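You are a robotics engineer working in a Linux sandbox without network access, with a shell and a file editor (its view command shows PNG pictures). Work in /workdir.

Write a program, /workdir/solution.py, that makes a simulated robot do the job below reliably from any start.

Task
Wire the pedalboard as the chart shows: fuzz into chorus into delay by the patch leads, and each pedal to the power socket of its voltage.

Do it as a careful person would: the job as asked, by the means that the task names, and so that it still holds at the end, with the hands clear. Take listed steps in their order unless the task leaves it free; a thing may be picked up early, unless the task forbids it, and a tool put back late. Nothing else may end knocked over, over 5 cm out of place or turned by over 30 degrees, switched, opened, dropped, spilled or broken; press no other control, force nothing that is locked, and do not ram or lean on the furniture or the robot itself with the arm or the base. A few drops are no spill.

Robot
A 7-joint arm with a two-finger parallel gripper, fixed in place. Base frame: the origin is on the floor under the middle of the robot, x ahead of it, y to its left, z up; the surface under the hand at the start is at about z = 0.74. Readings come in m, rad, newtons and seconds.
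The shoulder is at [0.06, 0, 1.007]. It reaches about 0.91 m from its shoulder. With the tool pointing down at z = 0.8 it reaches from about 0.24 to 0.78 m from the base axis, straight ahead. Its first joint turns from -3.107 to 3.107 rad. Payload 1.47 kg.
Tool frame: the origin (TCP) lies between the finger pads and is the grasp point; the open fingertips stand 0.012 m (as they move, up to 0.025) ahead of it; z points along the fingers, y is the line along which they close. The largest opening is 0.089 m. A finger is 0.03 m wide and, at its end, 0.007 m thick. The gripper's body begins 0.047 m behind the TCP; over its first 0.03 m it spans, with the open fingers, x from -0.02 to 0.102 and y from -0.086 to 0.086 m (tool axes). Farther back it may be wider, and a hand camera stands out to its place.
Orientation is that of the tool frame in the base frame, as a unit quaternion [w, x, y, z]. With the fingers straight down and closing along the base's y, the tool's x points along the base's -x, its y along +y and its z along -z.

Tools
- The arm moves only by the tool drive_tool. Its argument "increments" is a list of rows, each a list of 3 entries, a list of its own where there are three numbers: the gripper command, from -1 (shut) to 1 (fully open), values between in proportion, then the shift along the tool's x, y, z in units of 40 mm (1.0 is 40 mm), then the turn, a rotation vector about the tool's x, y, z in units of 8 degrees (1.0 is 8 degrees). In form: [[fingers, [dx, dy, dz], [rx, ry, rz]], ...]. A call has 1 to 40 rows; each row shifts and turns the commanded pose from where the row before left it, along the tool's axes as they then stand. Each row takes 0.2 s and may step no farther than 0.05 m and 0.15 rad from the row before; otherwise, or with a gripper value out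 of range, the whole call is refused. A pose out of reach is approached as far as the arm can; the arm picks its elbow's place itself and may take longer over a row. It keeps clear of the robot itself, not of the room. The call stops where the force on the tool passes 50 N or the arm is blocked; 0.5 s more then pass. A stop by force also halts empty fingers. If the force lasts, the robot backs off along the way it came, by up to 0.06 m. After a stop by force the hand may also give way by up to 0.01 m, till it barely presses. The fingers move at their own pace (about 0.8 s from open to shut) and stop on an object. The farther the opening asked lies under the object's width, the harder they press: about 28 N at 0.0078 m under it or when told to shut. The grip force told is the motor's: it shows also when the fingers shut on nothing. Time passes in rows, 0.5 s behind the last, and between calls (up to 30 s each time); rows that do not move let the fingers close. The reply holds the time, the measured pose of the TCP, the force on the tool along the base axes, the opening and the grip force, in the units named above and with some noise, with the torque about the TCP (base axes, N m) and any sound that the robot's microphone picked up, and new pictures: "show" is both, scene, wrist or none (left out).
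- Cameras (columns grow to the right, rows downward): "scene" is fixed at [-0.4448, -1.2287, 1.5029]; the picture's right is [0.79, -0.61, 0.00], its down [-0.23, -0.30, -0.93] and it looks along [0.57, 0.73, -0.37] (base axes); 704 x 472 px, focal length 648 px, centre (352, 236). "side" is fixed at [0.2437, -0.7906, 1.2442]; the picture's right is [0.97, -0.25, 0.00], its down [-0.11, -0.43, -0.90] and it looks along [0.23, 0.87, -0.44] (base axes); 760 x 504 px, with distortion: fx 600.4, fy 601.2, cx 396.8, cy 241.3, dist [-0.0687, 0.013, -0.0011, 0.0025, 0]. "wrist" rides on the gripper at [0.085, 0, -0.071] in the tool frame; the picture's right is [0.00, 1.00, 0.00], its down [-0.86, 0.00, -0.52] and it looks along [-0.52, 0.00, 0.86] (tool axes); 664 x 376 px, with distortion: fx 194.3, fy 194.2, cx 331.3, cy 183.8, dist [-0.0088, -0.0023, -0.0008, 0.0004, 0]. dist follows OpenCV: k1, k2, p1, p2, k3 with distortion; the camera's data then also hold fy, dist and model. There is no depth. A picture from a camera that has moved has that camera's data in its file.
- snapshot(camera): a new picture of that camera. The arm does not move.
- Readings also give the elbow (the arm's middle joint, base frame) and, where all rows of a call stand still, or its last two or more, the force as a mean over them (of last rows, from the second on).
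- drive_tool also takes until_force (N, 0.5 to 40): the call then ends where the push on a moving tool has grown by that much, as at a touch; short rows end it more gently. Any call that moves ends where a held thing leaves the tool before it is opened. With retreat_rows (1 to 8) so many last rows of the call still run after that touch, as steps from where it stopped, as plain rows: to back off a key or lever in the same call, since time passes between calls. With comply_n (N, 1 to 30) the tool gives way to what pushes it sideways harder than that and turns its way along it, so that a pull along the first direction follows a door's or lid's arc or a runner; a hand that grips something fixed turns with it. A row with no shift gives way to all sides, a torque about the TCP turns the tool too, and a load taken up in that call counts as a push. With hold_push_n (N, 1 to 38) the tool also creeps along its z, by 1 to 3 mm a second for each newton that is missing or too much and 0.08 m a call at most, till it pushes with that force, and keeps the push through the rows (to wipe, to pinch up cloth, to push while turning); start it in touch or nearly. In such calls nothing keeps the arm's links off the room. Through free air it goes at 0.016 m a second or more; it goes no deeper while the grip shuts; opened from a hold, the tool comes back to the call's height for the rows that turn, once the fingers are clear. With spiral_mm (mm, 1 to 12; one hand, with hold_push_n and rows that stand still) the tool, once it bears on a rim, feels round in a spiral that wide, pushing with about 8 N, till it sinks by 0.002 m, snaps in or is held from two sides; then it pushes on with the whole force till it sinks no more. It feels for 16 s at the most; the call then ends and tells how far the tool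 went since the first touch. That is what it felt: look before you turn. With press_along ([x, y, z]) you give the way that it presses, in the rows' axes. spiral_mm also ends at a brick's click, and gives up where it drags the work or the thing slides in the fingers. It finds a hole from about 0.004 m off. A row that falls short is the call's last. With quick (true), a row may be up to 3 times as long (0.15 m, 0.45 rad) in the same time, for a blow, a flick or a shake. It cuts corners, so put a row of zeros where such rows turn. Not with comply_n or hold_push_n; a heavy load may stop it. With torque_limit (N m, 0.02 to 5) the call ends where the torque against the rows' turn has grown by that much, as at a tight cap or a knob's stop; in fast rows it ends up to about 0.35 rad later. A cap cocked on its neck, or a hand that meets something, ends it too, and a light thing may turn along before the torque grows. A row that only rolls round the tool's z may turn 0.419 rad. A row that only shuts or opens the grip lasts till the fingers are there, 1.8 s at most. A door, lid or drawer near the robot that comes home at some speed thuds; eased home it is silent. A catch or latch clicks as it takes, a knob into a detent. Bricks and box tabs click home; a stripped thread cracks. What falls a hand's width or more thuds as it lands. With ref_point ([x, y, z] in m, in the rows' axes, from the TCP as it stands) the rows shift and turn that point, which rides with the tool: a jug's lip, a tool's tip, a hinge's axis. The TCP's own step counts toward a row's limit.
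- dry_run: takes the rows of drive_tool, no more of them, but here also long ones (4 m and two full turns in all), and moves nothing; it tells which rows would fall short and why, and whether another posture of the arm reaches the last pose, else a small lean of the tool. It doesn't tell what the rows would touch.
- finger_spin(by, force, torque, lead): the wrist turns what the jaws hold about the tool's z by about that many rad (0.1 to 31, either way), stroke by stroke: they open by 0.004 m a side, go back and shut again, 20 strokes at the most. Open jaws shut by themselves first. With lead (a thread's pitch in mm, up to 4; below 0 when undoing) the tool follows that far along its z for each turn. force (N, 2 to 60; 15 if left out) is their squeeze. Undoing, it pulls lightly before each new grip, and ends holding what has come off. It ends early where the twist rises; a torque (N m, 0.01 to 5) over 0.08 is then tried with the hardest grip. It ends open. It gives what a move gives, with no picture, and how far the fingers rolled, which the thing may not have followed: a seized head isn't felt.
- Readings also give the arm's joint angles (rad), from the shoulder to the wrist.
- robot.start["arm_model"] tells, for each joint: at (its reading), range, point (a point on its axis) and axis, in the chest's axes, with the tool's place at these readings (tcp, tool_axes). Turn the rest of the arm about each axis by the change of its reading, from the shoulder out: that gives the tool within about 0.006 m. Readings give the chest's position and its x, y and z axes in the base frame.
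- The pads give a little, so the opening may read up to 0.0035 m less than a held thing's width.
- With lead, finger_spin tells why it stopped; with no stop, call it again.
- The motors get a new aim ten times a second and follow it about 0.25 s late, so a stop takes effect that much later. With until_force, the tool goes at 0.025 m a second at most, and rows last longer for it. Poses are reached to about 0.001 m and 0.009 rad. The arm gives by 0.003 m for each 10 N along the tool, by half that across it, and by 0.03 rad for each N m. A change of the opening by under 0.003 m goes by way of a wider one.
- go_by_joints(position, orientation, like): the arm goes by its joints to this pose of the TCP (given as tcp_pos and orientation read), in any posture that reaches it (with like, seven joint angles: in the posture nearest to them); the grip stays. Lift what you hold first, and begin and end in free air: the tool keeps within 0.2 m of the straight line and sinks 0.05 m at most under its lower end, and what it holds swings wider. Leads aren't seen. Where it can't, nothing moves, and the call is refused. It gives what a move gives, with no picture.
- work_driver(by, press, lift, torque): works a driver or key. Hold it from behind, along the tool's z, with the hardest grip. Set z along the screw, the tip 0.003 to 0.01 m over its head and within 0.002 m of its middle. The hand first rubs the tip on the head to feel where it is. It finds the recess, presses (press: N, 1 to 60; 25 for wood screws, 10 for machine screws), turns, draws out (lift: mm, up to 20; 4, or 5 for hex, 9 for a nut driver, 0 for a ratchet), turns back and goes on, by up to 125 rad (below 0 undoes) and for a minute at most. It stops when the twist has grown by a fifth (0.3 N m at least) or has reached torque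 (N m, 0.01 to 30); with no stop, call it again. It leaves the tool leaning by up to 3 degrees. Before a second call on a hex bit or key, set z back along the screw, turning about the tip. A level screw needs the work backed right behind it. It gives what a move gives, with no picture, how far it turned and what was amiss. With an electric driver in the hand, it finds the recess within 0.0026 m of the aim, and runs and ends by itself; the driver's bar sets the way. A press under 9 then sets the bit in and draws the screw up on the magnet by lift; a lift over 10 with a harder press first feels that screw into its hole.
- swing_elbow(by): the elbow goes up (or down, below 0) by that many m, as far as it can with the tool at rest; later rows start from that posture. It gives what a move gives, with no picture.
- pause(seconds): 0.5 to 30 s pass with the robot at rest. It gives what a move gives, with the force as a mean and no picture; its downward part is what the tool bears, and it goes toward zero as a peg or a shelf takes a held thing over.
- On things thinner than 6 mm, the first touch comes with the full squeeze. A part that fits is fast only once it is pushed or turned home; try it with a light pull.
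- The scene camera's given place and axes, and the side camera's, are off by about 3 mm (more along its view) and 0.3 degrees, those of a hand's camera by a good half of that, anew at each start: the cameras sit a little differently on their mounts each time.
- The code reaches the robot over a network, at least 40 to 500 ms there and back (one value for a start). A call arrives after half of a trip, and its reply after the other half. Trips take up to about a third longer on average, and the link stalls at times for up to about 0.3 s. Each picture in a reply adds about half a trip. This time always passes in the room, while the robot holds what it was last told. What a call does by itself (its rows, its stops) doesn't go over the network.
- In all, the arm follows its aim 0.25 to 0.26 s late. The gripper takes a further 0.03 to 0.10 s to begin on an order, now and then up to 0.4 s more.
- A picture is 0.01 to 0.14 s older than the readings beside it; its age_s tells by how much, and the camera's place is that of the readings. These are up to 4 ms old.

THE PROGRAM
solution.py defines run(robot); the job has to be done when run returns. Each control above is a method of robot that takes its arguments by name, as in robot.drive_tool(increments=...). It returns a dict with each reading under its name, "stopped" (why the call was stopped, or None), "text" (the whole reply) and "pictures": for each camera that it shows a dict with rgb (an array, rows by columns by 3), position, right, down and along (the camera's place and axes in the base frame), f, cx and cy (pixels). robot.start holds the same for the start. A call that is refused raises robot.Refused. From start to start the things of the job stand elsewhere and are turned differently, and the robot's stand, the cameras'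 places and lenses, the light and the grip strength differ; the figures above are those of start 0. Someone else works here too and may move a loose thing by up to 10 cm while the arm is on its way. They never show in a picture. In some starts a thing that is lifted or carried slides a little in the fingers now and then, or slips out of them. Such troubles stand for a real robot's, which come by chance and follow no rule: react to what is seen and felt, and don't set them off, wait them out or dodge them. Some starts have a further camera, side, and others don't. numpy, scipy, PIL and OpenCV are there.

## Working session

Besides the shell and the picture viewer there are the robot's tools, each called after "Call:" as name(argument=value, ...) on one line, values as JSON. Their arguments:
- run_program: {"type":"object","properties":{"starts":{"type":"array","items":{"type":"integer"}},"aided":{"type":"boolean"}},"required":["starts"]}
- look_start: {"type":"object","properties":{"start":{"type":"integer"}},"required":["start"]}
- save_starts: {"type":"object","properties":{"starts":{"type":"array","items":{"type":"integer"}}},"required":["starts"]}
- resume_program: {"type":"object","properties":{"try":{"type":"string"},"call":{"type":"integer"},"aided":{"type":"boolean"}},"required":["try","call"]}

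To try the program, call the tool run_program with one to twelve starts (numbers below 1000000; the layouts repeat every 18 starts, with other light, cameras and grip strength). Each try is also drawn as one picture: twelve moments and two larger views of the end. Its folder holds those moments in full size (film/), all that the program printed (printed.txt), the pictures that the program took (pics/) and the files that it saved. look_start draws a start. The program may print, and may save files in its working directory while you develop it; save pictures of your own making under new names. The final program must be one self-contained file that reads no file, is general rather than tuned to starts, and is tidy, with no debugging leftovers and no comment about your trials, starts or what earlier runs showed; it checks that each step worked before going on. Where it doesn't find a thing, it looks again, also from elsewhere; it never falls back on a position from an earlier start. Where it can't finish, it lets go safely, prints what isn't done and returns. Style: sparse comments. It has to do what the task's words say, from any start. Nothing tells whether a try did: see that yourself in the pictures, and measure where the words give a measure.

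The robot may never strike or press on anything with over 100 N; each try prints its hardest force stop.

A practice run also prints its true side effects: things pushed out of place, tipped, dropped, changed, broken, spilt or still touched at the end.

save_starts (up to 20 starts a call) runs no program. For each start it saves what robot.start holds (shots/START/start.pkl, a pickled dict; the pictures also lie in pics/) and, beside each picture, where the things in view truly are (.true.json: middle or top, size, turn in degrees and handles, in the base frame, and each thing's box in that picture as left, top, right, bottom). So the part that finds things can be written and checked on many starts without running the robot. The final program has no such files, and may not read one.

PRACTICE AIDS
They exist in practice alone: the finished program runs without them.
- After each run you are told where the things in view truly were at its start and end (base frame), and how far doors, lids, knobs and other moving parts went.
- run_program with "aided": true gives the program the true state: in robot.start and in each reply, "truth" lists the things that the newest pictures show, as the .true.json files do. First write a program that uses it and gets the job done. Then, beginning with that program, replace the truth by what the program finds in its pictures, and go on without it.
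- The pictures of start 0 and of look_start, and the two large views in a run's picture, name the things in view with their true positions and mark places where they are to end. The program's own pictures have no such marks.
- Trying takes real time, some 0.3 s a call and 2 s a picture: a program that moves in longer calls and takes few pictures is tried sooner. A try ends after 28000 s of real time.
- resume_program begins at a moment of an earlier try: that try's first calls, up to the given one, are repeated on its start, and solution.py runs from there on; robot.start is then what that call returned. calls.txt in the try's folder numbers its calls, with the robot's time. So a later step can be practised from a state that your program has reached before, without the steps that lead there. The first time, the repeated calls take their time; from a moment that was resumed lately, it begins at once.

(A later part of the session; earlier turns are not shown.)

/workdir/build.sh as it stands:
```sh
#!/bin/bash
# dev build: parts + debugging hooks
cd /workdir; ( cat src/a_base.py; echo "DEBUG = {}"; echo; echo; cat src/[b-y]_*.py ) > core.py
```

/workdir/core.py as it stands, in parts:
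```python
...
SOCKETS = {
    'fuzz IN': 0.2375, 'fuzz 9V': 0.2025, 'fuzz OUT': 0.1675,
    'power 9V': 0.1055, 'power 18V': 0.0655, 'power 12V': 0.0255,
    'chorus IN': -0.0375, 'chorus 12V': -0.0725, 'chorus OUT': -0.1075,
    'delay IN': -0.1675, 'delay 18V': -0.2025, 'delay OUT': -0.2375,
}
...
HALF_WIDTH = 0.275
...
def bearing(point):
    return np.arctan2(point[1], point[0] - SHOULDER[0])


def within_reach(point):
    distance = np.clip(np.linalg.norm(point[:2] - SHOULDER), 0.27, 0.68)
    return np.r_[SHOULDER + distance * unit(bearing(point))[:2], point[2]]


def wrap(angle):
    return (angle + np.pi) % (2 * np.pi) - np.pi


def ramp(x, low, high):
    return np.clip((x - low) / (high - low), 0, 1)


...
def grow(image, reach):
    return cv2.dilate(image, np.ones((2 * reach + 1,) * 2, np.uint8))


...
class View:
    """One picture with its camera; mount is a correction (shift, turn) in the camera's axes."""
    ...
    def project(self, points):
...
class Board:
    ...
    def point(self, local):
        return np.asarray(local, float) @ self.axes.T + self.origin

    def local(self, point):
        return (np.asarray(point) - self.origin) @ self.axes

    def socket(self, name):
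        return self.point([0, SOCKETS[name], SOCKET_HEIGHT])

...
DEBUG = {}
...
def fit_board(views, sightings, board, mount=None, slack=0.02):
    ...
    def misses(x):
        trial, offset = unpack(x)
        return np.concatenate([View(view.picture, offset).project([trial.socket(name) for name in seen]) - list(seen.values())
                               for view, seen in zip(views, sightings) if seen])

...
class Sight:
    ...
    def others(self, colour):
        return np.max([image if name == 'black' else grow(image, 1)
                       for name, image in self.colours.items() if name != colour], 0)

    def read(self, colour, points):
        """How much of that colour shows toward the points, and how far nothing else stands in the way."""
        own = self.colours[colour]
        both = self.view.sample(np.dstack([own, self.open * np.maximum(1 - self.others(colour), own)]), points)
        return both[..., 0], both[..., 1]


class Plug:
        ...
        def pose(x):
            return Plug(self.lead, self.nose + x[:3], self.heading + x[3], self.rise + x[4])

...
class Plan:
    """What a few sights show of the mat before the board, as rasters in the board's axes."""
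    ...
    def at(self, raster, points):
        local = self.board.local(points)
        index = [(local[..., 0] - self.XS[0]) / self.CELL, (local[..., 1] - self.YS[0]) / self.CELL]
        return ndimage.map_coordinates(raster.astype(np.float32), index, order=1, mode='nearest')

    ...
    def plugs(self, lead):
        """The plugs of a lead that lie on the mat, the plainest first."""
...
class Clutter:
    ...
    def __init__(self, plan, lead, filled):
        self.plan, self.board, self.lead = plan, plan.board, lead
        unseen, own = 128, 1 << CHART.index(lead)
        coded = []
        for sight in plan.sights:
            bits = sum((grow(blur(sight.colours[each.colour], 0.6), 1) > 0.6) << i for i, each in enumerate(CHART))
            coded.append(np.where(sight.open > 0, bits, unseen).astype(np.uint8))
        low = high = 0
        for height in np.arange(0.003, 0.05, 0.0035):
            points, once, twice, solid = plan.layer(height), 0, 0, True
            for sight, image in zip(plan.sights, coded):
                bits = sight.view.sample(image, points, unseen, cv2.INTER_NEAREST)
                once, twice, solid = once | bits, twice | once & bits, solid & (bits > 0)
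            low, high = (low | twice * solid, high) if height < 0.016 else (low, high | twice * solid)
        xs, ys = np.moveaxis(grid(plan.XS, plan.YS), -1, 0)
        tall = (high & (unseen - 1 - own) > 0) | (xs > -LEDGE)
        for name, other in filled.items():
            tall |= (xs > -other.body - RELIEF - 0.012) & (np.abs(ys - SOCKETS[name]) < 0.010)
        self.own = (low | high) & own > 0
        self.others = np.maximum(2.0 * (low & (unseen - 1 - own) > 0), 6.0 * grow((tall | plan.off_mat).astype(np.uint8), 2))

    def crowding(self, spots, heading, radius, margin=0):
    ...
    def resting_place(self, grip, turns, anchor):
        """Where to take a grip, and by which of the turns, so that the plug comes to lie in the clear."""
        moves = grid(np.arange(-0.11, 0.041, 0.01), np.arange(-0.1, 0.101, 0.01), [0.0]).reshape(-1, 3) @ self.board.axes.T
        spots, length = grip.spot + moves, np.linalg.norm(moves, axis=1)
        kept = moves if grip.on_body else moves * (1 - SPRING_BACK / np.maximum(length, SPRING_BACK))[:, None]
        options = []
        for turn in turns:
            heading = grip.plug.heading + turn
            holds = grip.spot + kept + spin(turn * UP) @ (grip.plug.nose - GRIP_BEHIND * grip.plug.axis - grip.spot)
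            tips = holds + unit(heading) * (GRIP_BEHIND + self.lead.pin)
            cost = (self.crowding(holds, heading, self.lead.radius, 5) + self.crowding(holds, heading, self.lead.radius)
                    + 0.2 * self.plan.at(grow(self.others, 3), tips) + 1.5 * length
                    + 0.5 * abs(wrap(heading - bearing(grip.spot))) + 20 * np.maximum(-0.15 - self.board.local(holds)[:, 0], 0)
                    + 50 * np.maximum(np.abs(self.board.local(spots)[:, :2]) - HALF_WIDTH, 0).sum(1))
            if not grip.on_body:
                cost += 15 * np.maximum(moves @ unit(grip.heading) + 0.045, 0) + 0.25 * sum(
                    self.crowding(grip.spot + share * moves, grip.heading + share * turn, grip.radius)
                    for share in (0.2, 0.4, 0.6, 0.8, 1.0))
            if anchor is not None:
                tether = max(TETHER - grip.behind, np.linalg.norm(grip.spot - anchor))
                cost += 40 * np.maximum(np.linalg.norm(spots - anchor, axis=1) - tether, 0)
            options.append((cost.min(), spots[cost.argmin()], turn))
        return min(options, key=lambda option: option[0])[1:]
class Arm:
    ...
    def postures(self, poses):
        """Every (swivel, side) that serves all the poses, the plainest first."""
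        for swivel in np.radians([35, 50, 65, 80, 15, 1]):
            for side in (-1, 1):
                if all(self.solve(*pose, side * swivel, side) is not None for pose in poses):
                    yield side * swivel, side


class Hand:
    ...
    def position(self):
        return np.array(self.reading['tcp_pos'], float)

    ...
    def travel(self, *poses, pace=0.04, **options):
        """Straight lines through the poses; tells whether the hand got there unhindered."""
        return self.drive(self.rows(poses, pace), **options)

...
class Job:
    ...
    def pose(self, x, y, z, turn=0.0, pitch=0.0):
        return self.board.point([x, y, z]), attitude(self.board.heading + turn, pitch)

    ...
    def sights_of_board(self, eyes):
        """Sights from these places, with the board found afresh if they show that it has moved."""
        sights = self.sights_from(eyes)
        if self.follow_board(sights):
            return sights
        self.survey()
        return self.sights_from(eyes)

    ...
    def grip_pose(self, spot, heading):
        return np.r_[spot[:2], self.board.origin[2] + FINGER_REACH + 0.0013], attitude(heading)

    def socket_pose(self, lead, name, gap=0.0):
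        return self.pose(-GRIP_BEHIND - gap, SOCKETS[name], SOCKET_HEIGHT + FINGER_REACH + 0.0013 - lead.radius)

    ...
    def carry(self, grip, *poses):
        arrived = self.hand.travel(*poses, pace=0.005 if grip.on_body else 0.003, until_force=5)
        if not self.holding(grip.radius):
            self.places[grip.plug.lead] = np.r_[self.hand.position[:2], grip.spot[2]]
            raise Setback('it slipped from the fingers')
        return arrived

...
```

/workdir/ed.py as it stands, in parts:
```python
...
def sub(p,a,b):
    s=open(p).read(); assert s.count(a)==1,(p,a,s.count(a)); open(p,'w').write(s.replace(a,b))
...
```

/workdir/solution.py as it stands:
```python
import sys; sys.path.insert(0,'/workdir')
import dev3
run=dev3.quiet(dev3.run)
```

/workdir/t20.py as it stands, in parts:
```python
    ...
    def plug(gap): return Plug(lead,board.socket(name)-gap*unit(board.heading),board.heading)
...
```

```bash
cd /workdir && head -c 29000 src/e_job.py
```

```text
class Job:
    TRAVEL = 0.115

    def __init__(self, robot):
        self.robot, self.hand = robot, Hand(robot)
        self.board = None
        self.filled = {}
        self.places = {}
        self.doubtful = {}
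        self.tested = set()
        self.tried = []
        self.shaken = False

    def pose(self, x, y, z, turn=0.0, pitch=0.0):
        return self.board.point([x, y, z]), attitude(self.board.heading + turn, pitch)

    def prepare(self, poses):
        left = np.clip(self.board.local(poses[0][0])[1], -0.15, 0.15)
        self.hand.prepare(poses, [self.board.point([-0.12, y, 0.24]) for y in (left, 0.0, -0.15)])

    def route(self, position, axes):
        """Poses that lead the empty hand to a pose, above the pedals and the leads."""
        level, here = self.board.origin[2] + self.TRAVEL, self.hand.position
        corners = [(np.r_[here[:2], level], self.hand.axes)] if here[2] < level - 0.005 else []
        corners += [(np.r_[position[:2], level], axes)] if position[2] < level - 0.005 else []
        return corners + [(position, axes)]

    def sight(self, *poses):
        view = self.hand.look(*poses)
        return Sight(view, self.board, self.hand.position, self.hand.axes, self.hand.reading['opening'])

    def sights_from(self, eyes):
        """Sights with the camera at these places in the board's axes, starting with the nearer end of the list."""
        poses = []
        for x, y, z in eyes:
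            eye = self.board.point([min(x, -0.045), y, z])
            tcp = within_reach(eye + 0.085 * unit(bearing(eye)) - 0.071 * UP)
            tcp[2] += 0.035 * ramp(abs(self.board.local(tcp)[1]) - HALF_WIDTH, 0, 0.03)  # tall things stand beside the board
            poses.append((tcp, attitude(bearing(tcp))))
        if np.linalg.norm(poses[-1][0] - self.hand.position) < np.linalg.norm(poses[0][0] - self.hand.position):
            poses.reverse()
        self.prepare(poses)
        self.hand.set_opening(0.02)
        return [self.sight(*self.route(*pose)) for pose in poses]

    # Finding the board

    def open_sockets(self):
        return [name for name in SOCKETS if name not in self.filled]

    def glance(self, place):
        """Rough pose of the board as seen from high up at that place, or None."""
        hand, position = self.hand, within_reach(place)
        pose = position, attitude(bearing(position), 0.45)
        hand.prepare([pose], [np.r_[position[:2], BENCH + 0.26]])
        hand.set_opening(0.02)
        raised = np.r_[hand.position[:2], max(hand.position[2], position[2] - 0.08)]
        return spot_board([hand.look((raised, hand.axes), pose)])

    def measure_board(self, mount):
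        """Fits the board to the rings of its open sockets, and the camera's mount if none is given; tells whether they fit."""
        hand, names, lift = self.hand, self.open_sockets(), 0.02 * UP * bool(self.filled)
        stations = [(-0.12, 0.15, 0.11, 0, 0.3), (-0.12, -0.1, 0.11, -0.1, 0.3),
                    (-0.05, -0.17, 0.085, -0.1, 0), (-0.06, -0.05, 0.085, -0.7, 0), (-0.08, 0.05, 0.1, -0.6, 0.4),
                    (-0.06, 0.05, 0.085, 0.25, 0), (-0.05, 0.2, 0.085, 0, 0)]

        def poses():
            return [(within_reach(position) + lift, axes) for position, axes in (self.pose(*station) for station in stations)]

        self.prepare(poses())
        hand.set_opening(0.02)
        views = [hand.look(pose) for pose in poses()[:2]]
        self.board = match_sockets(views, self.board, names)
        if sum(len(sight_sockets(view, self.board, names, 0.005)) for view in views) < len(names) / 2:
            return False
        views += [hand.look(pose) for pose in poses()[2:]]
        fitted = hand.mount
        for reach in (0.005, 0.003, 0.002):
            sightings = [sight_sockets(View(view.picture, fitted), self.board, names, reach) for view in views]
            if not any(sightings):
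                return False
            self.board, fitted, misses = fit_board(views, sightings, self.board, mount)
        DEBUG['measure'] = np.sum(misses < 0.6), len(misses), len(names)
        if np.sum(misses < 0.6) < 1.5 * len(names):
            return False
        hand.mount = fitted
        return True

    def survey(self):
        """Finds the board and measures where it stands."""
        known, self.shaken = self.board, False
        guess = known or spot_board([View(picture) for picture in self.robot.start['pictures'].values()])
        for way in (0.0, 0.4, -0.3, 1.1, -1.0):
            try:
                guess = guess or self.glance(0.45 * unit(way) + (BENCH + 0.3) * UP)
                self.board = guess and self.glance(guess.point([-0.08, 0, 0.24]))
                if self.board and known:
                    self.board.origin[2] = known.origin[2]
                if self.board and self.measure_board(known and self.hand.mount):
                    return
            except Setback as setback:
                print(f'Looking for the board: {setback}')
                self.hand.let_go()
            guess = None
        self.board = known
        if known is None:
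            raise Setback('the pedalboard is not to be found')

    def follow_board(self, sights):
        """Corrects the board's pose for small slides; tells whether the empty sockets are where they should be."""
        sightings, expected = [], 0
        for sight in sights:
            free = sight.clear * (1 - np.max([sight.colours[c] for c in ('yellow', 'white')], 0))
            names = [name for name in self.open_sockets()
                     if abs(self.board.local(sight.view.origin)[1] - SOCKETS[name]) < 0.13
                     and sight.view.sample(cv2.erode(free, np.ones((7, 7))), self.board.socket(name)[None])[0] > 0.5]
            sightings.append(sight_sockets(sight.view, self.board, names, 0.004))
            expected += len(names)
        count = sum(map(len, sightings))
        DEBUG['follow'] = (count, expected)
        if count < (expected - 2) / 3:
            return False
        if count:
            self.board = fit_board([sight.view for sight in sights], sightings, self.board, self.hand.mount, 0.0004)[0]
        return True

    def sights_of_board(self, eyes):
        """Sights from these places, with the board found afresh if they show that it has moved."""
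        sights = self.sights_from(eyes)
        if self.follow_board(sights):
            return sights
        self.survey()
        return self.sights_from(eyes)

    # Finding the plugs

    def empty(self, lead):
        return [name for name in lead.sockets if name not in self.filled]

    def sweep(self, x, z):
        plan = Plan(self.board, self.sights_from([(x, y, z) for y in (-0.24, -0.08, 0.08, 0.24)]))
        for lead in filter(self.empty, CHART):
            for plug in plan.plugs(lead)[:1]:
                self.places[lead] = plug.middle
        return plan

    def close_look(self, place):
        x, y, _ = self.board.local(place)
        eyes = [(max(x - back, -0.26), y + aside, 0.195)
                for back, aside in ((0.2, -0.06), (0.095, -0.085), (0.035, 0), (0.095, 0.085), (0.2, 0.06))]
        sights = self.sights_of_board(eyes)
        return Plan(self.board, sights)

    def locate(self, lead):
        """A close plan of the loose plugs of a lead, and those plugs; if they are hidden, one of where they last were."""
        sweeps = [(-0.2, 0.24), (-0.1, 0.2), (-0.27, 0.22)]
        last = self.places.get(lead, self.board.socket(self.empty(lead)[0]))
        for attempt in range(7):
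            if lead in self.places:
                plan = self.close_look(self.places[lead])
                plugs = plan.plugs(lead)[:len(self.empty(lead))]
                place = self.places.pop(lead)
                near = [plug for plug in plugs if np.linalg.norm(plug.middle - place) < 0.07]
                if plugs:
                    self.places[lead] = np.mean([plug.middle for plug in near or plugs[:1]], 0)
                if near:
                    return plan, plugs
            elif sweeps:
                self.sweep(*sweeps.pop(0))
        self.places[lead] = last
        return self.close_look(last - 0.04 * unit(self.board.heading)), []

    # Handling

    def grip_pose(self, spot, heading):
        return np.r_[spot[:2], self.board.origin[2] + FINGER_REACH + 0.0013], attitude(heading)

    def socket_pose(self, lead, name, gap=0.0):
        return self.pose(-GRIP_BEHIND - gap, SOCKETS[name], SOCKET_HEIGHT + FINGER_REACH + 0.0013 - lead.radius)

    def holding(self, radius):
        opening = self.hand.reading['opening']
        return abs(opening - 2 * radius) < 0.0012 if radius > 0.004 else 0.0008 < opening < 0.009

    def options(self, clutter, plugs):
        """Grips with their costs and the socket to go to; no socket where the plug has to be laid out afresh first."""
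        lead, board = clutter.lead, self.board
        if not plugs:
            yield from ((grip.cost, grip, None) for grip in clutter.blind_grips(self.places[lead]))
            return
        free = sorted(self.empty(lead), key=SOCKETS.get)
        plugs = sorted(plugs, key=lambda plug: board.local(plug.middle)[1])
        if len(plugs) < len(free):
            free.sort(key=lambda name: np.linalg.norm(board.socket(name) - plugs[0].middle))
        for plug, name in zip(plugs, free):
            flat = abs(plug.nose[2] - board.origin[2] - lead.radius) < 0.003 and abs(plug.rise) < 0.12
            turn = wrap(board.heading - plug.heading)
            skews = (skew for skew in np.copysign(DEBUG.get('skews', [0.0, 0.15, 0.3, 0.45]), turn) if abs(turn - skew) < np.pi / 2 and any(
                self.hand.arm.postures([self.grip_pose(plug.middle, plug.heading + skew), self.socket_pose(lead, name)])))
            skew = next(skews, None) if flat else None
            covers = sum(ramp(abs(board.local(other.middle)[1] - SOCKETS[name]), 0.09, 0.02) for other in plugs if other is not plug)
            if skew is not None:
                yield from ((grip.cost + 0.35 * covers, grip, name) for grip in
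                            (clutter.body_grip(plug, extra, skew) for extra in (0.0, 0.004)))
            yield from ((grip.cost + (0.2 if skew is None else 0.45), grip, None) for grip in
                        (clutter.body_grip(plug, extra) for extra in (0.0, 0.004, 0.011)))
            yield from ((grip.cost, grip, None) for grip in clutter.cable_grips(plug))

    def choose(self, clutter, plugs):
        """The most promising grip within reach, with the heading of the hand and the socket to go to."""
        def cost(option):
            return option[0] + 0.4 * sum(np.linalg.norm((option[1].spot - spot)[:2]) < 0.012 for spot in self.tried)

        options = sorted(self.options(clutter, plugs), key=cost)
        DEBUG['options'] = options
        for _, grip, name in options:
            heading = grip.heading + np.pi * (np.cos(grip.heading - self.board.heading) < -0.1)
            if any(self.hand.arm.postures([self.grip_pose(grip.spot, heading)])):
                self.tried.append(grip.spot)
                return grip, heading, name
        raise Setback('there is nowhere to take hold of it')

    def take(self, plan, grip, heading):
        """Shuts the fingers on the grip; gives the plug's pose between them."""
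        hand, plug, bench = self.hand, grip.plug, self.board.origin[2]
        position, axes = self.grip_pose(grip.spot, heading)
        hand.set_opening(2 * (grip.span + PLAY))
        sight = self.sight(*self.route(position + 0.07 * UP + 0.008 * unit(heading), axes))
        if grip.on_body:
            again = plug.fitted([sight], bench)
            DEBUG['again'] = again, again.likeness([sight])
            if again.likeness([sight]) < 0.4 or np.linalg.norm((again.nose - plug.nose)[:2]) > 0.005:
                raise Setback('the plug is not where it was')
            plug = plug.fitted(plan.sights + [sight], bench)
            position, axes = self.grip_pose(grip.spot + plug.middle - grip.plug.middle, heading + plug.heading - grip.plug.heading)
        if hand.travel((position + 0.04 * UP, axes), (position + 0.017 * UP, axes), pace=0.005, until_force=4):
            hand.settle(position + 0.017 * UP, axes, 0.001)
            hand.travel((position - 0.0006 * UP * (not grip.on_body), axes), pace=0.003, until_force=4)
        if hand.position[2] - position[2] > 0.006:
            raise Setback('the fingers do not get down to it')
        hand.fingers(0)
        if not self.holding(grip.radius):
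            raise Setback('the fingers did not shut on it alone')
        skew = (grip.heading - grip.plug.heading) * grip.on_body
        nose = position + spin(skew * UP) @ (plug.nose + 0.004 * abs(skew) * plug.axis - position)
        return Plug(plug.lead, nose, plug.heading + skew)

    def carry(self, grip, *poses):
        arrived = self.hand.travel(*poses, pace=0.005 if grip.on_body else 0.003, until_force=5)
        if not self.holding(grip.radius):
            self.places[grip.plug.lead] = np.r_[self.hand.position[:2], grip.spot[2]]
            raise Setback('it slipped from the fingers')
        return arrived

    def lay_out(self, clutter, grip, heading):
        """Takes the held lead to where its plug lies in the clear, and lets go."""
        hand, lead = self.hand, grip.plug.lead
        natural = wrap(bearing(grip.spot) - grip.plug.heading)
        turns = [turn for turn in (0.0, natural / 3, natural * 2 / 3, natural) if turn == 0
                 or np.cos(heading + turn - self.board.heading) > 0 and (grip.on_body or abs(turn) < 0.6 and grip.behind < 0.1)]
        anchor = next((self.board.socket(name) for name in lead.sockets if name in self.filled), None)
        spot, turn = clutter.resting_place(grip, turns, anchor)
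        DEBUG['rest'] = spot, turn
        position, axes = self.grip_pose(spot, heading + turn)
        level = position[2] + (0.055 if grip.on_body else 0.006)
        self.carry(grip, (np.r_[hand.position[:2], max(level, hand.position[2])], hand.axes), (np.r_[position[:2], level], axes))
        hand.travel((np.r_[hand.position[:2], position[2] + 0.001], hand.axes), pace=0.005, until_force=4)
        self.places[lead] = np.r_[hand.position[:2], grip.spot[2]] + spin(turn * UP) @ (grip.plug.middle - grip.spot)
        self.hand.let_go()

    def push(self, distance, axes, force):
        """Moves the hand slowly toward the sockets, or back, till it meets that force; tells whether it got all the way."""
        hand = self.hand
        return hand.travel((hand.position + distance * unit(self.board.heading), axes),
                           pace=max(0.0006, abs(distance) / 39), until_force=force)

    def seat(self, lead, name, tip):
        """Pushes the held plug in, feeling for the hole if it misses and rocking if it jams; gives the depth reached."""
        hand, board = self.hand, self.board
        way = unit(board.heading)

        def offset():
            return (hand.position + hand.axes @ tip - board.socket(name)) @ board.axes

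        def push(axes, force):
            self.push(lead.pin + 0.009 - offset()[0], axes, force)
            DEBUG['seat'].append(('push', offset(), np.arcsin(-axes[2, 0])))

        DEBUG['seat'] = []
        hand.snapped = False
        push(attitude(board.heading), 6)
        if not hand.snapped and offset()[0] < 0.0035:
            hand.drive(hand.rest(10), hold_push_n=9, spiral_mm=5, press_along=(hand.axes.T @ way).tolist())
            DEBUG['seat'].append(('spiral', offset(), np.arcsin(-hand.axes[2, 0])))
        if not hand.snapped and offset()[0] > 0.002:
            push(attitude(board.heading), 15)
        self.shaken = not hand.snapped
        for pitch in np.array([0.07, 0.14, -0.06, -0.13]) * (1 if offset()[2] > -0.001 else -1):
            if hand.snapped or not 0.003 < offset()[0] < WELL_IN:
                break
            axes = attitude(board.heading, pitch)
            pivot = hand.position + hand.axes @ tip - way * min(offset()[0], lead.pin) / 2
            hand.travel((pivot + axes @ hand.axes.T @ (hand.position - pivot), axes), pace=0.002)
            push(axes, 15)
        return offset()[0]

    def withdraw(self, lead):
        """Draws the held plug gently back from the sockets; tells whether it came."""
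        hand = self.hand
        if not self.push(-0.006, hand.axes, 6):
            return False
        short = self.board.local(hand.position)[0] + GRIP_BEHIND + lead.pin + 0.018
        return short < 0 or self.push(-short, hand.axes, 6)

    def plug_in(self, grip, plug, name):
        """Carries the held plug to the socket and seats it; tells whether it is in the socket."""
        hand, lead, board = self.hand, plug.lead, self.board
        ahead = -hand.axes[:, 0] * [1, 1, 0]
        reach = (plug.nose - hand.position) @ ahead + lead.pin
        tip = hand.axes.T @ (reach * ahead + (board.origin[2] + lead.radius - hand.position[2]) * UP)
        tip = DEBUG.get('spoil', lambda tip: tip)(tip)
        DEBUG['tip'] = tip
        aside = np.copysign(0.04, board.local(hand.position)[1] - SOCKETS[name])
        raised = np.r_[hand.position[:2], board.origin[2] + 0.085]
        if not self.carry(grip, (raised, hand.axes), self.pose(-reach - 0.035, SOCKETS[name] + aside, 0.085)):
            return False
        if not self.follow_board([self.sight()]):
            return False
        way, axes = unit(self.board.heading), attitude(self.board.heading)
        mouth = self.board.socket(name) - axes @ tip
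        if not self.carry(grip, (mouth - 0.014 * way + 0.026 * UP, axes), (mouth - 0.01 * way, axes)):
            return False
        hand.settle(mouth - 0.006 * way, axes, 0.0008)
        depth = self.seat(lead, name, tip)
        if not hand.snapped:
            if not WELL_IN < depth < lead.pin and self.withdraw(lead):
                return False
            self.doubtful[name] = max(lead.pin - depth, 0.002)
        return True

    def advance(self, lead):
        """One step toward having this lead plugged in."""
        plan, plugs = self.locate(lead)
        clutter = Clutter(plan, lead, self.filled)
        grip, heading, name = self.choose(clutter, plugs)
        self.prepare([self.grip_pose(grip.spot, heading)] + ([self.socket_pose(lead, name)] if name else []))
        plug = self.take(plan, grip, heading)
        firm = self.hand.position[2] - self.board.origin[2] - FINGER_REACH < lead.radius - 0.002
        if name and firm and self.plug_in(grip, plug, name):
            self.filled[name] = lead
            self.tried.clear()
            self.places[lead] = next((other.middle for other in plugs if other is not grip.plug), self.places[lead])
            self.hand.let_go(0.006)
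        else:
            self.lay_out(clutter, grip._replace(plug=plug), heading)

    # Checking

    def press_home(self, name):
        """Takes the plug in a socket afresh and pushes it; one that neither snaps in nor bears a light pull is put down."""
        hand, lead = self.hand, self.filled[name]
        gap = self.doubtful[name]
        position, axes = self.socket_pose(lead, name, gap + 0.003)
        self.prepare([(position, axes)])
        hand.set_opening(2 * (lead.radius + PLAY))
        hand.travel(*self.route(position + 0.04 * UP, axes))
        hand.settle(position + 0.04 * UP, axes, 0.001)
        if not hand.travel((position - 0.002 * UP, axes), pace=0.003, until_force=4):
            self.shaken, self.doubtful[name] = True, (gap + 0.005) % 0.02
            raise Setback('the fingers do not get down to the plug in the socket')
        hand.fingers(0)
        hand.snapped = False
        held = self.holding(lead.radius)
        if held:
            self.push(gap + 0.009, axes, 15)
            held = hand.snapped or not self.withdraw(lead)
            if not held:
                hand.travel(self.grip_pose(self.board.point([-0.09, SOCKETS[name], 0]), self.board.heading), pace=0.003, until_force=4)
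        self.hand.let_go(0.004)
        del self.doubtful[name]
        if held:
            self.tested.add(name)
        else:
            self.places[lead] = self.board.point([-0.07, SOCKETS[name], lead.radius])
            self.tested.discard(name)
            del self.filled[name]

    def inspect(self):
        """Casts doubt on the filled sockets in which the pictures do not show the right plug pushed home."""
        sights = self.sights_of_board([(-0.06, y, 0.19) for y in np.linspace(-0.24, 0.24, 6)])
        DEBUG['sights'] = sights
        for name, lead in self.filled.items():
            shown, gap = seating(lead, name, self.board, sights)
            if shown < 0.2 or name not in self.tested and (shown < 0.45 or gap > 0.0045):
                self.doubtful[name] = lead.pin / 3

    def attempt(self, task, step, *arguments):
        """Tells whether the step went through; if not, the hand lets go."""
        try:
            step(*arguments)
            return True
        except (Setback, self.robot.Refused) as setback:
            print(f'{task}: {setback}')
            self.hand.let_go()
            return False

    def wire(self, lead):
        for attempt in range(24):
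            if self.shaken:
                self.survey()
            doubts = [name for name in lead.sockets if name in self.doubtful]
            if doubts:
                self.attempt(f'Pressing home in {doubts[0]}', self.press_home, doubts[0])
            elif self.empty(lead):
                self.attempt(f'The {lead.colour} lead', self.advance, lead)
            else:
                break

    def work(self):
        self.survey()
        for turn in range(3):
            for lead in CHART:
                self.wire(lead)
            if self.attempt('Inspecting', self.inspect) and not self.doubtful and not any(map(self.empty, CHART)):
                break


def run(robot):
    job = Job(robot)
    try:
        try:
            job.work()
        finally:
            job.hand.let_go()
    except (Setback, Trapped, robot.Refused) as trouble:
        print(f'Giving up: {trouble}')
    for lead in CHART:
        for name in lead.sockets:
            if name not in job.filled or name in job.doubtful:
                print(f'Not done: the {lead.colour} lead is not known to be home in {name}')
```

```bash
cd /workdir && grep -n "DEBUG\|\.like" src/*.py; cat dev3.py; cat ed.py; cat n.sh; ls runs | tail -20
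```

```text
src/c_leads.py:126:    DEBUG.setdefault('gaps', {})[name] = gap, np.sum(seen * own) / max(seen.sum(), 30)
src/c_leads.py:177:                found.append((plug.likeness(self.sights), plug))
src/c_leads.py:180:            plug.like = likeness
src/c_leads.py:181:            if likeness > DEBUG.get('like', 0.5) and all(np.linalg.norm(p.middle - plug.middle) > 0.011 for p in plugs):
src/c_leads.py:182:                plugs.append(plug.fitted(self.sights, bench)); plugs[-1].like = likeness
src/d_hand.py:118:            DEBUG.setdefault('caught', []).append((self.position, self.force))
src/e_job.py:83:        DEBUG['measure'] = np.sum(misses < 0.6), len(misses), len(names)
src/e_job.py:120:        DEBUG['follow'] = (count, expected)
src/e_job.py:198:            skews = (skew for skew in np.copysign(DEBUG.get('skews', [0.0, 0.15, 0.3, 0.45]), turn) if abs(turn - skew) < np.pi / 2 and any(
src/e_job.py:215:        DEBUG['options'] = options
src/e_job.py:231:            DEBUG['again'] = again, again.likeness([sight])
src/e_job.py:232:            if again.likeness([sight]) < 0.4 or np.linalg.norm((again.nose - plug.nose)[:2]) > 0.005:
src/e_job.py:263:        DEBUG['rest'] = spot, turn
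src/e_job.py:287:            DEBUG['seat'].append(('push', offset(), np.arcsin(-axes[2, 0])))
src/e_job.py:289:        DEBUG['seat'] = []
src/e_job.py:294:            DEBUG['seat'].append(('spiral', offset(), np.arcsin(-hand.axes[2, 0])))
src/e_job.py:321:        tip = DEBUG.get('spoil', lambda tip: tip)(tip)
src/e_job.py:322:        DEBUG['tip'] = tip
src/e_job.py:391:        DEBUG['sights'] = sights
import pickle, time, traceback, functools, sys
import core
from core import *
from dev1 import Rec, axis_of
FRONT={'patch':0.006,'power':0.0135}
def truth(job,colour,n=1):
    out=[]
    for tag,r in reversed(job.robot.log):
        if r.get('pictures') and 'truth' in r:
            out+=[(np.array(t['centre'])+axis_of(t)*FRONT[t['name'].split()[1]],axis_of(t)) for t in r['truth'] if t['name'].startswith(colour) and 'plug' in t['name']]
            n-=1
            if n==0: break
    return out
def mm(x): return np.round(np.asarray(x)*1000,1).tolist()
def loc(job,p): return np.round(job.board.local(p)*1000).astype(int).tolist()
def P(job,*a): print('%5.0f'%job.hand.reading['time'],*a)
def hook(name,after=None,before=None):
    f=getattr(Job,name)
    @functools.wraps(f)
    def g(job,*a,**k):
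        old=job.robot.tag; job.robot.tag=name if name not in('sight','carry') else old
        if before: before(job,*a)
        try: out=f(job,*a,**k)
        finally: job.robot.tag=old
        if after: after(job,out,*a)
        return out
    setattr(Job,name,g)
def note(j,**k): j.robot.log.append(('note',dict(k,board=(*j.board.origin,j.board.heading),mount=j.hand.mount,filled={a:v.colour for a,v in j.filled.items()})))
def a_survey(j,o): P(j,'survey',j.board.origin.round(4),round(np.degrees(j.board.heading),2),mm(j.hand.mount),DEBUG.get('measure'))
def b_follow(j,s): j._b=j.board
def a_follow(j,o,s):
    d=j._b.local(j.board.origin); t=np.degrees(j.board.heading-j._b.heading)
    if not o or np.linalg.norm(d)>0.001 or abs(t)>0.25: P(j,'  follow',o,DEBUG['follow'],mm(d[:2]),round(t,2))
def a_locate(j,o,lead):
    T=truth(j,lead.colour,5)
    P(j,lead.colour,'; '.join('%s %d like %.2f err %s'%(loc(j,p.nose),np.degrees(wrap(p.heading-j.board.heading)),p.like,round(min([np.linalg.norm(p.nose-t[0]) for t in T]+[9])*1000,1) if T else '') for p in o[1]) or 'HIDDEN')
def a_choose(j,o,c,plugs):
    g,heading,name=o; best={}
    for cost,gr,n in DEBUG['options']:
        k=(plugs.index(gr.plug) if plugs else 0,'B' if gr.on_body else 'c'); best[k]=min(best.get(k,99),cost)
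    P(j,'  ->',name or 'SHIFT',loc(j,g.spot)[:2],'at %d'%(g.behind*1000)+(' SKEW %.2f'%(g.heading-g.plug.heading) if g.on_body and g.heading!=g.plug.heading else ''),'%.2f'%g.cost,' '.join('%d%s:%.1f'%(*k,v) for k,v in sorted(best.items())))
    note(j,kind='choose',colour=c.lead.colour,spot=g.spot,heading=heading)
def a_take(j,o,plan,g,h): j._took='open %.1f z %.1f'%(j.hand.reading['opening']*1000,(j.hand.position[2]-j.board.origin[2]-FINGER_REACH)*1000)
def a_sight(j,o,*a):
    h=j.hand
    if j.robot.tag=='plug_in':
        T=truth(j,j._lead.colour)
        note(j,kind='held',tip=DEBUG['tip'],colour=j._lead.colour)
        if T:
            n,ax=min(T,key=lambda t:np.linalg.norm(t[0]-h.position)); d=h.axes.T@(n+ax*j._lead.pin-h.position)-DEBUG['tip']; ax=h.axes.T@ax
            if np.abs(d).max()>0.002 or abs(ax[2])>0.05: P(j,'  IN-HAND off',mm(d),'axis',ax[1:].round(2).tolist())
def b_plug(j,grip,plug,name): j._lead=plug.lead
def a_seat(j,o,lead,name,tip): P(j,'  seat',j.hand.snapped,j._took,'|',' '.join('%s(%.0f,%.0f,%.0f)%s'%(k[0],*(d*1000),'@%.2f'%p if abs(p)>0.02 else '') for k,d,p in DEBUG['seat']))
def a_carry(j,o,*a):
    if not o: P(j,'  carry stopped',j.hand.reading['stopped'][11:50],loc(j,j.hand.position))
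def a_lay(j,o,*a): P(j,'  laid',j._took,loc(j,DEBUG['rest'][0])[:2],round(np.degrees(DEBUG['rest'][1])))
def a_withdraw(j,o,*a): P(j,'  withdraw',o)
def a_press(j,o,name): P(j,'  PRESS',name,'filled',name in j.filled,'snap',j.hand.snapped)
def a_inspect(j,o):
    note(j,kind='inspect'); P(j,'inspect',sorted(j.doubtful),' '.join('%.0f/%.2f'%(g*1000,s) for g,s in DEBUG.get('gaps',{}).values()))
def a_sweep(j,o,*a): P(j,'  sweep',{l.colour:loc(j,p)[:2] for l,p in j.places.items() if j.empty(l)})
hook('survey',a_survey); hook('measure_board',lambda j,o,m: o or P(j,'  measure failed',DEBUG.get('measure'))); hook('follow_board',a_follow,b_follow); hook('locate',a_locate); hook('choose',a_choose); hook('take',a_take); hook('sight',a_sight)
hook('plug_in',None,b_plug); hook('seat',a_seat); hook('carry',a_carry); hook('lay_out',a_lay); hook('inspect',a_inspect)
hook('withdraw',a_withdraw); hook('press_home',a_press); hook('sweep',a_sweep)
_lg=Hand.let_go
def lg(h,*a):
    old=h.robot.tag; h.robot.tag='let_go'; DEBUG['caught']=[]
    try: _lg(h,*a)
    finally:
        h.robot.tag=old; j=jobs[-1]
        if DEBUG['caught']: P(j,'  CAUGHT',' '.join('%s%s'%(loc(j,p),np.round(f@j.board.axes).astype(int).tolist()) for p,f in DEBUG['caught']).replace(', ',','))
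Hand.let_go=lg
jobs=[]
_init=Job.__init__
def init(j,robot): _init(j,robot); jobs.append(j)
Job.__init__=init
def run(robot):
    robot=Rec(robot)
    try: core.run(robot)
    except Exception: traceback.print_exc(file=sys.stdout)
    finally:
        j=jobs[-1]
        pickle.dump(dict(log=robot.log,board=(*j.board.origin,j.board.heading),mount=j.hand.mount),open('log.pkl','wb'))
def quiet(run):
    def g(robot):
        import contextlib
        with open('notes.txt','w',buffering=1) as f, contextlib.redirect_stdout(f): run(robot)
    return g
A,B,C,D,J=['/workdir/src/%s.py'%n for n in ('a_base','b_board','c_leads','d_hand','e_job')]
def sub(p,a,b):
    s=open(p).read(); assert s.count(a)==1,(p,a,s.count(a)); open(p,'w').write(s.replace(a,b))
def between(p,a,b,new):
    s=open(p).read(); i=s.index(a); j=s.index(b,i+1) if b else len(s); open(p,'w').write(s[:i]+new+s[j:])
#!/bin/bash
# condensed notes: n.sh RUN starts...
r=$1; shift
for s in "$@"; do echo "== $s"; grep -v "^ *[0-9]* \(yellow\|red\|white\|black\|blue\) \[\|seat True open [0-9. ]*z [-0-9.]* | p([-0-9,]*)\( [ps]([-0-9,]*)\(@-0.0[2-5]\)\?\)\?$\|   -> [a-z].*at [0-9]* [0-9]\|   sweep" runs/${r}_start$s/notes.txt | sed 's/np.int64//; s/ \[[-0-9., ]*\] ((/ ((/' | cut -c1-${W:-150}; done
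012_start25
012_start32
012_start34
012_start35
013_start34
013_start37
013_start39
014_start37
015_start36
015_start38
015_start40
015_start42
015_start44
015_start45
015_start46
015_start47
015_start48
015_start49
015_start51
015_start52
```

```bash
cd /workdir && cat > assemble.py <<'EOF'
import glob, re
text = ''
for path in sorted(glob.glob('src/[a-y]_*.py')):
    text += open(path).read().strip('\n') + '\n\n\n'
text = re.sub(r"DEBUG\.get\('\w+', (\[[^\]]*\]|[\d.]+)\)", r'\1', text)
text = text.replace('; plugs[-1].like = likeness', '')
text = ''.join(l for l in text.splitlines(True) if 'DEBUG' not in l and 'plug.like = ' not in l)
text = re.sub(r'\n\n\n(?=\s+\S)(?= )', '\n\n', text).rstrip('\n') + '\n'
compile(text, 'solution.py', 'exec')
open('final.py', 'w').write(text)
print(len(text.splitlines()), 'lines; longest', max(map(len, text.splitlines())))
EOF
python3 assemble.py && (python3 -m pyflakes final.py 2>&1 | head; awk 'length>125 {print FILENAME": "FNR": "length}' final.py); grep -n "#" final.py; cp solution.py solution_dev_stub.py; ls runs/015_start36
```

```text
1180 lines; longest 135
python3.13: No module named pyflakes
final.py: 264: 126
final.py: 540: 126
final.py: 575: 127
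final.py: 812: 127
final.py: 819: 126
final.py: 950: 133
final.py: 982: 131
final.py: 1007: 128
final.py: 1012: 129
final.py: 1119: 135
14:# Board axes: x into the sockets, y to the left, origin on the bench under the middle of the socket row.
350:        if lead.colour == 'black':  # the metal pin looks much like this plug
789:            tcp[2] += 0.035 * ramp(abs(self.board.local(tcp)[1]) - HALF_WIDTH, 0, 0.03)  # tall things stand beside the board
797:    # Finding the board
884:    # Finding the plugs
922:    # Handling
1098:    # Checking
calls.txt
film
film.png
log.pkl
notes.txt
pics
printed.txt
solution.py
```

```bash
cd /workdir && cp -r src src_v3 && cat > tmp/e1.py <<'EOF'
from ed import *
sub(B,"""        return np.concatenate([View(view.picture, offset).project([trial.socket(name) for name in seen]) - list(seen.values())
                               for view, seen in zip(views, sightings) if seen])""",
"""        return np.concatenate([View(view.picture, offset).project(list(map(trial.socket, seen))) - list(seen.values())
                               for view, seen in zip(views, sightings) if seen])""")
sub(C,"""        self.others = np.maximum(2.0 * (low & (unseen - 1 - own) > 0), 6.0 * grow((tall | plan.off_mat).astype(np.uint8), 2))
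""","""        blocked = grow((tall | plan.off_mat).astype(np.uint8), 2)
        self.others = np.maximum(2.0 * (low & (unseen - 1 - own) > 0), 6.0 * blocked)
""")
sub(C,"""        kept = moves if grip.on_body""","""        kept = moves if grip.on_body""")
sub(J,"""            tcp[2] += 0.035 * ramp(abs(self.board.local(tcp)[1]) - HALF_WIDTH, 0, 0.03)  # tall things stand beside the board
""","""            beyond = abs(self.board.local(tcp)[1]) - HALF_WIDTH
            tcp[2] += 0.035 * ramp(beyond, 0, 0.03)  # tall things may stand beside the board
""")
sub(J,"""            skews = (skew for skew in np.copysign(DEBUG.get('skews', [0.0, 0.15, 0.3, 0.45]), turn) if abs(turn - skew) < np.pi / 2 and any(
                self.hand.arm.postures([self.grip_pose(plug.middle, plug.heading + skew), self.socket_pose(lead, name)])))
            skew = next(skews, None) if flat else None
            covers = sum(ramp(abs(board.local(other.middle)[1] - SOCKETS[name]), 0.09, 0.02) for other in plugs if other is not plug)
""","""            skew = self.least_skew(plug, name) if flat else None
            covers = sum(ramp(abs(board.local(other.middle)[1] - SOCKETS[name]), 0.09, 0.02)
                         for other in plugs if other is not plug)
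""")
sub(J,"""            turn = wrap(board.heading - plug.heading)
""","")
sub(J,"""    def options(self, clutter, plugs):
""","""    def least_skew(self, plug, name):
        \"\"\"The least skew of the fingers on a plug with which the arm gets it to that socket, or None.\"\"\"
        turn = wrap(self.board.heading - plug.heading)
        for skew in np.copysign(DEBUG.get('skews', [0.0, 0.15, 0.3, 0.45]), turn):
            poses = [self.grip_pose(plug.middle, plug.heading + skew), self.socket_pose(plug.lead, name)]
            if abs(turn - skew) < np.pi / 2 and any(self.hand.arm.postures(poses)):
                return skew
        return None

    def options(self, clutter, plugs):
""")
sub(J,"""            position, axes = self.grip_pose(grip.spot + plug.middle - grip.plug.middle, heading + plug.heading - grip.plug.heading)
""","""            position, axes = self.grip_pose(grip.spot + plug.middle - grip.plug.middle,
                                            heading + plug.heading - grip.plug.heading)
""")
sub(J,"""                hand.travel(self.grip_pose(self.board.point([-0.09, SOCKETS[name], 0]), self.board.heading), pace=0.003, until_force=4)
""","""                spot = self.board.point([-0.09, SOCKETS[name], 0])
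                hand.travel(self.grip_pose(spot, self.board.heading), pace=0.003, until_force=4)
""")
sub(J,"""        sights = self.sights_of_board(eyes)
        return Plan(self.board, sights)
""","""        sights = self.sights_of_board(eyes)
        return Plan(self.board, sights)
""")
EOF
PYTHONPATH=. python3 tmp/e1.py && ./build.sh && python3 assemble.py && awk 'length>124 {print FNR": "$0}' final.py
```

```text
1191 lines; longest 129
541:         return self.plan.at(grow(self.others, margin), points).mean(-1) + 3 * own.mean(-1) + 2 * ramp(overhang, -0.006, 0.004)
576:                     + 0.5 * abs(wrap(heading - bearing(grip.spot))) + 20 * np.maximum(-0.15 - self.board.local(holds)[:, 0], 0)
814:         """Fits the board to the rings of its open sockets, and the camera's mount if none is given; tells whether they fit."""
821:             return [(within_reach(position) + lift, axes) for position, axes in (self.pose(*station) for station in stations)]
1017:                  or np.cos(heading + turn - self.board.heading) > 0 and (grip.on_body or abs(turn) < 0.6 and grip.behind < 0.1)]
1022:         self.carry(grip, (np.r_[hand.position[:2], max(level, hand.position[2])], hand.axes), (np.r_[position[:2], level], axes))
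```

```bash
cd /workdir && cat > tmp/e2.py <<'EOF'
from ed import *
sub(C,"""        return self.plan.at(grow(self.others, margin), points).mean(-1) + 3 * own.mean(-1) + 2 * ramp(overhang, -0.006, 0.004)
""","""        others = self.plan.at(grow(self.others, margin), points)
        return others.mean(-1) + 3 * own.mean(-1) + 2 * ramp(overhang, -0.006, 0.004)
""")
sub(C,"""                    + 0.5 * abs(wrap(heading - bearing(grip.spot))) + 20 * np.maximum(-0.15 - self.board.local(holds)[:, 0], 0)
""","""                    + 0.5 * abs(wrap(heading - bearing(grip.spot)))
                    + 20 * np.maximum(-0.15 - self.board.local(holds)[:, 0], 0)
""")
sub(J,'''"""Fits the board to the rings of its open sockets, and the camera's mount if none is given; tells whether they fit."""''',
'''"""Fits the board, and the camera's mount if none is given, to the open sockets; tells whether they fit."""''')
sub(J,"""            return [(within_reach(position) + lift, axes) for position, axes in (self.pose(*station) for station in stations)]
""","""            return [(within_reach(tcp) + lift, axes) for tcp, axes in (self.pose(*station) for station in stations)]
""")
sub(J,"""        turns = [turn for turn in (0.0, natural / 3, natural * 2 / 3, natural) if turn == 0
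                 or np.cos(heading + turn - self.board.heading) > 0 and (grip.on_body or abs(turn) < 0.6 and grip.behind < 0.1)]
""","""        most = np.inf if grip.on_body else 0.6 * (grip.behind < 0.1)
        turns = [0.0] + [turn for turn in natural * np.arange(1, 4) / 3
                         if abs(turn) < most and np.cos(heading + turn - self.board.heading) > 0]
""")
sub(J,"""        self.carry(grip, (np.r_[hand.position[:2], max(level, hand.position[2])], hand.axes), (np.r_[position[:2], level], axes))
""","""        raised = np.r_[hand.position[:2], max(level, hand.position[2])]
        self.carry(grip, (raised, hand.axes), (np.r_[position[:2], level], axes))
""")
EOF
PYTHONPATH=. python3 tmp/e2.py && ./build.sh && python3 assemble.py && cp final.py solution.py && grep -n "open(\|DEBUG\|pickle\|truth" solution.py; python3 - <<'EOF'
import ast,builtins
t=ast.parse(open('/workdir/solution.py').read())
import importlib.util,sys
sys.path.insert(0,'/workdir'); import solution
names={n.id for n in ast.walk(t) if isinstance(n,ast.Name) and isinstance(n.ctx,ast.Load)}
stored={n.id for n in ast.walk(t) if isinstance(n,ast.Name) and isinstance(n.ctx,ast.Store)}|{a.arg for n in ast.walk(t) if isinstance(n,ast.arguments) for a in n.args+([n.vararg] if n.vararg else [])+([n.kwarg] if n.kwarg else [])}|{n.name for n in ast.walk(t) if isinstance(n,(ast.FunctionDef,ast.ClassDef,ast.ExceptHandler))}
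print('undefined',names-stored-set(dir(solution))-set(dir(builtins)))
print('unused',stored-names-{n.attr for n in ast.walk(t) if isinstance(n,ast.Attribute)})
EOF
```

```text
1195 lines; longest 124
undefined set()
unused {None, '_', 'run', '__init__'}
```

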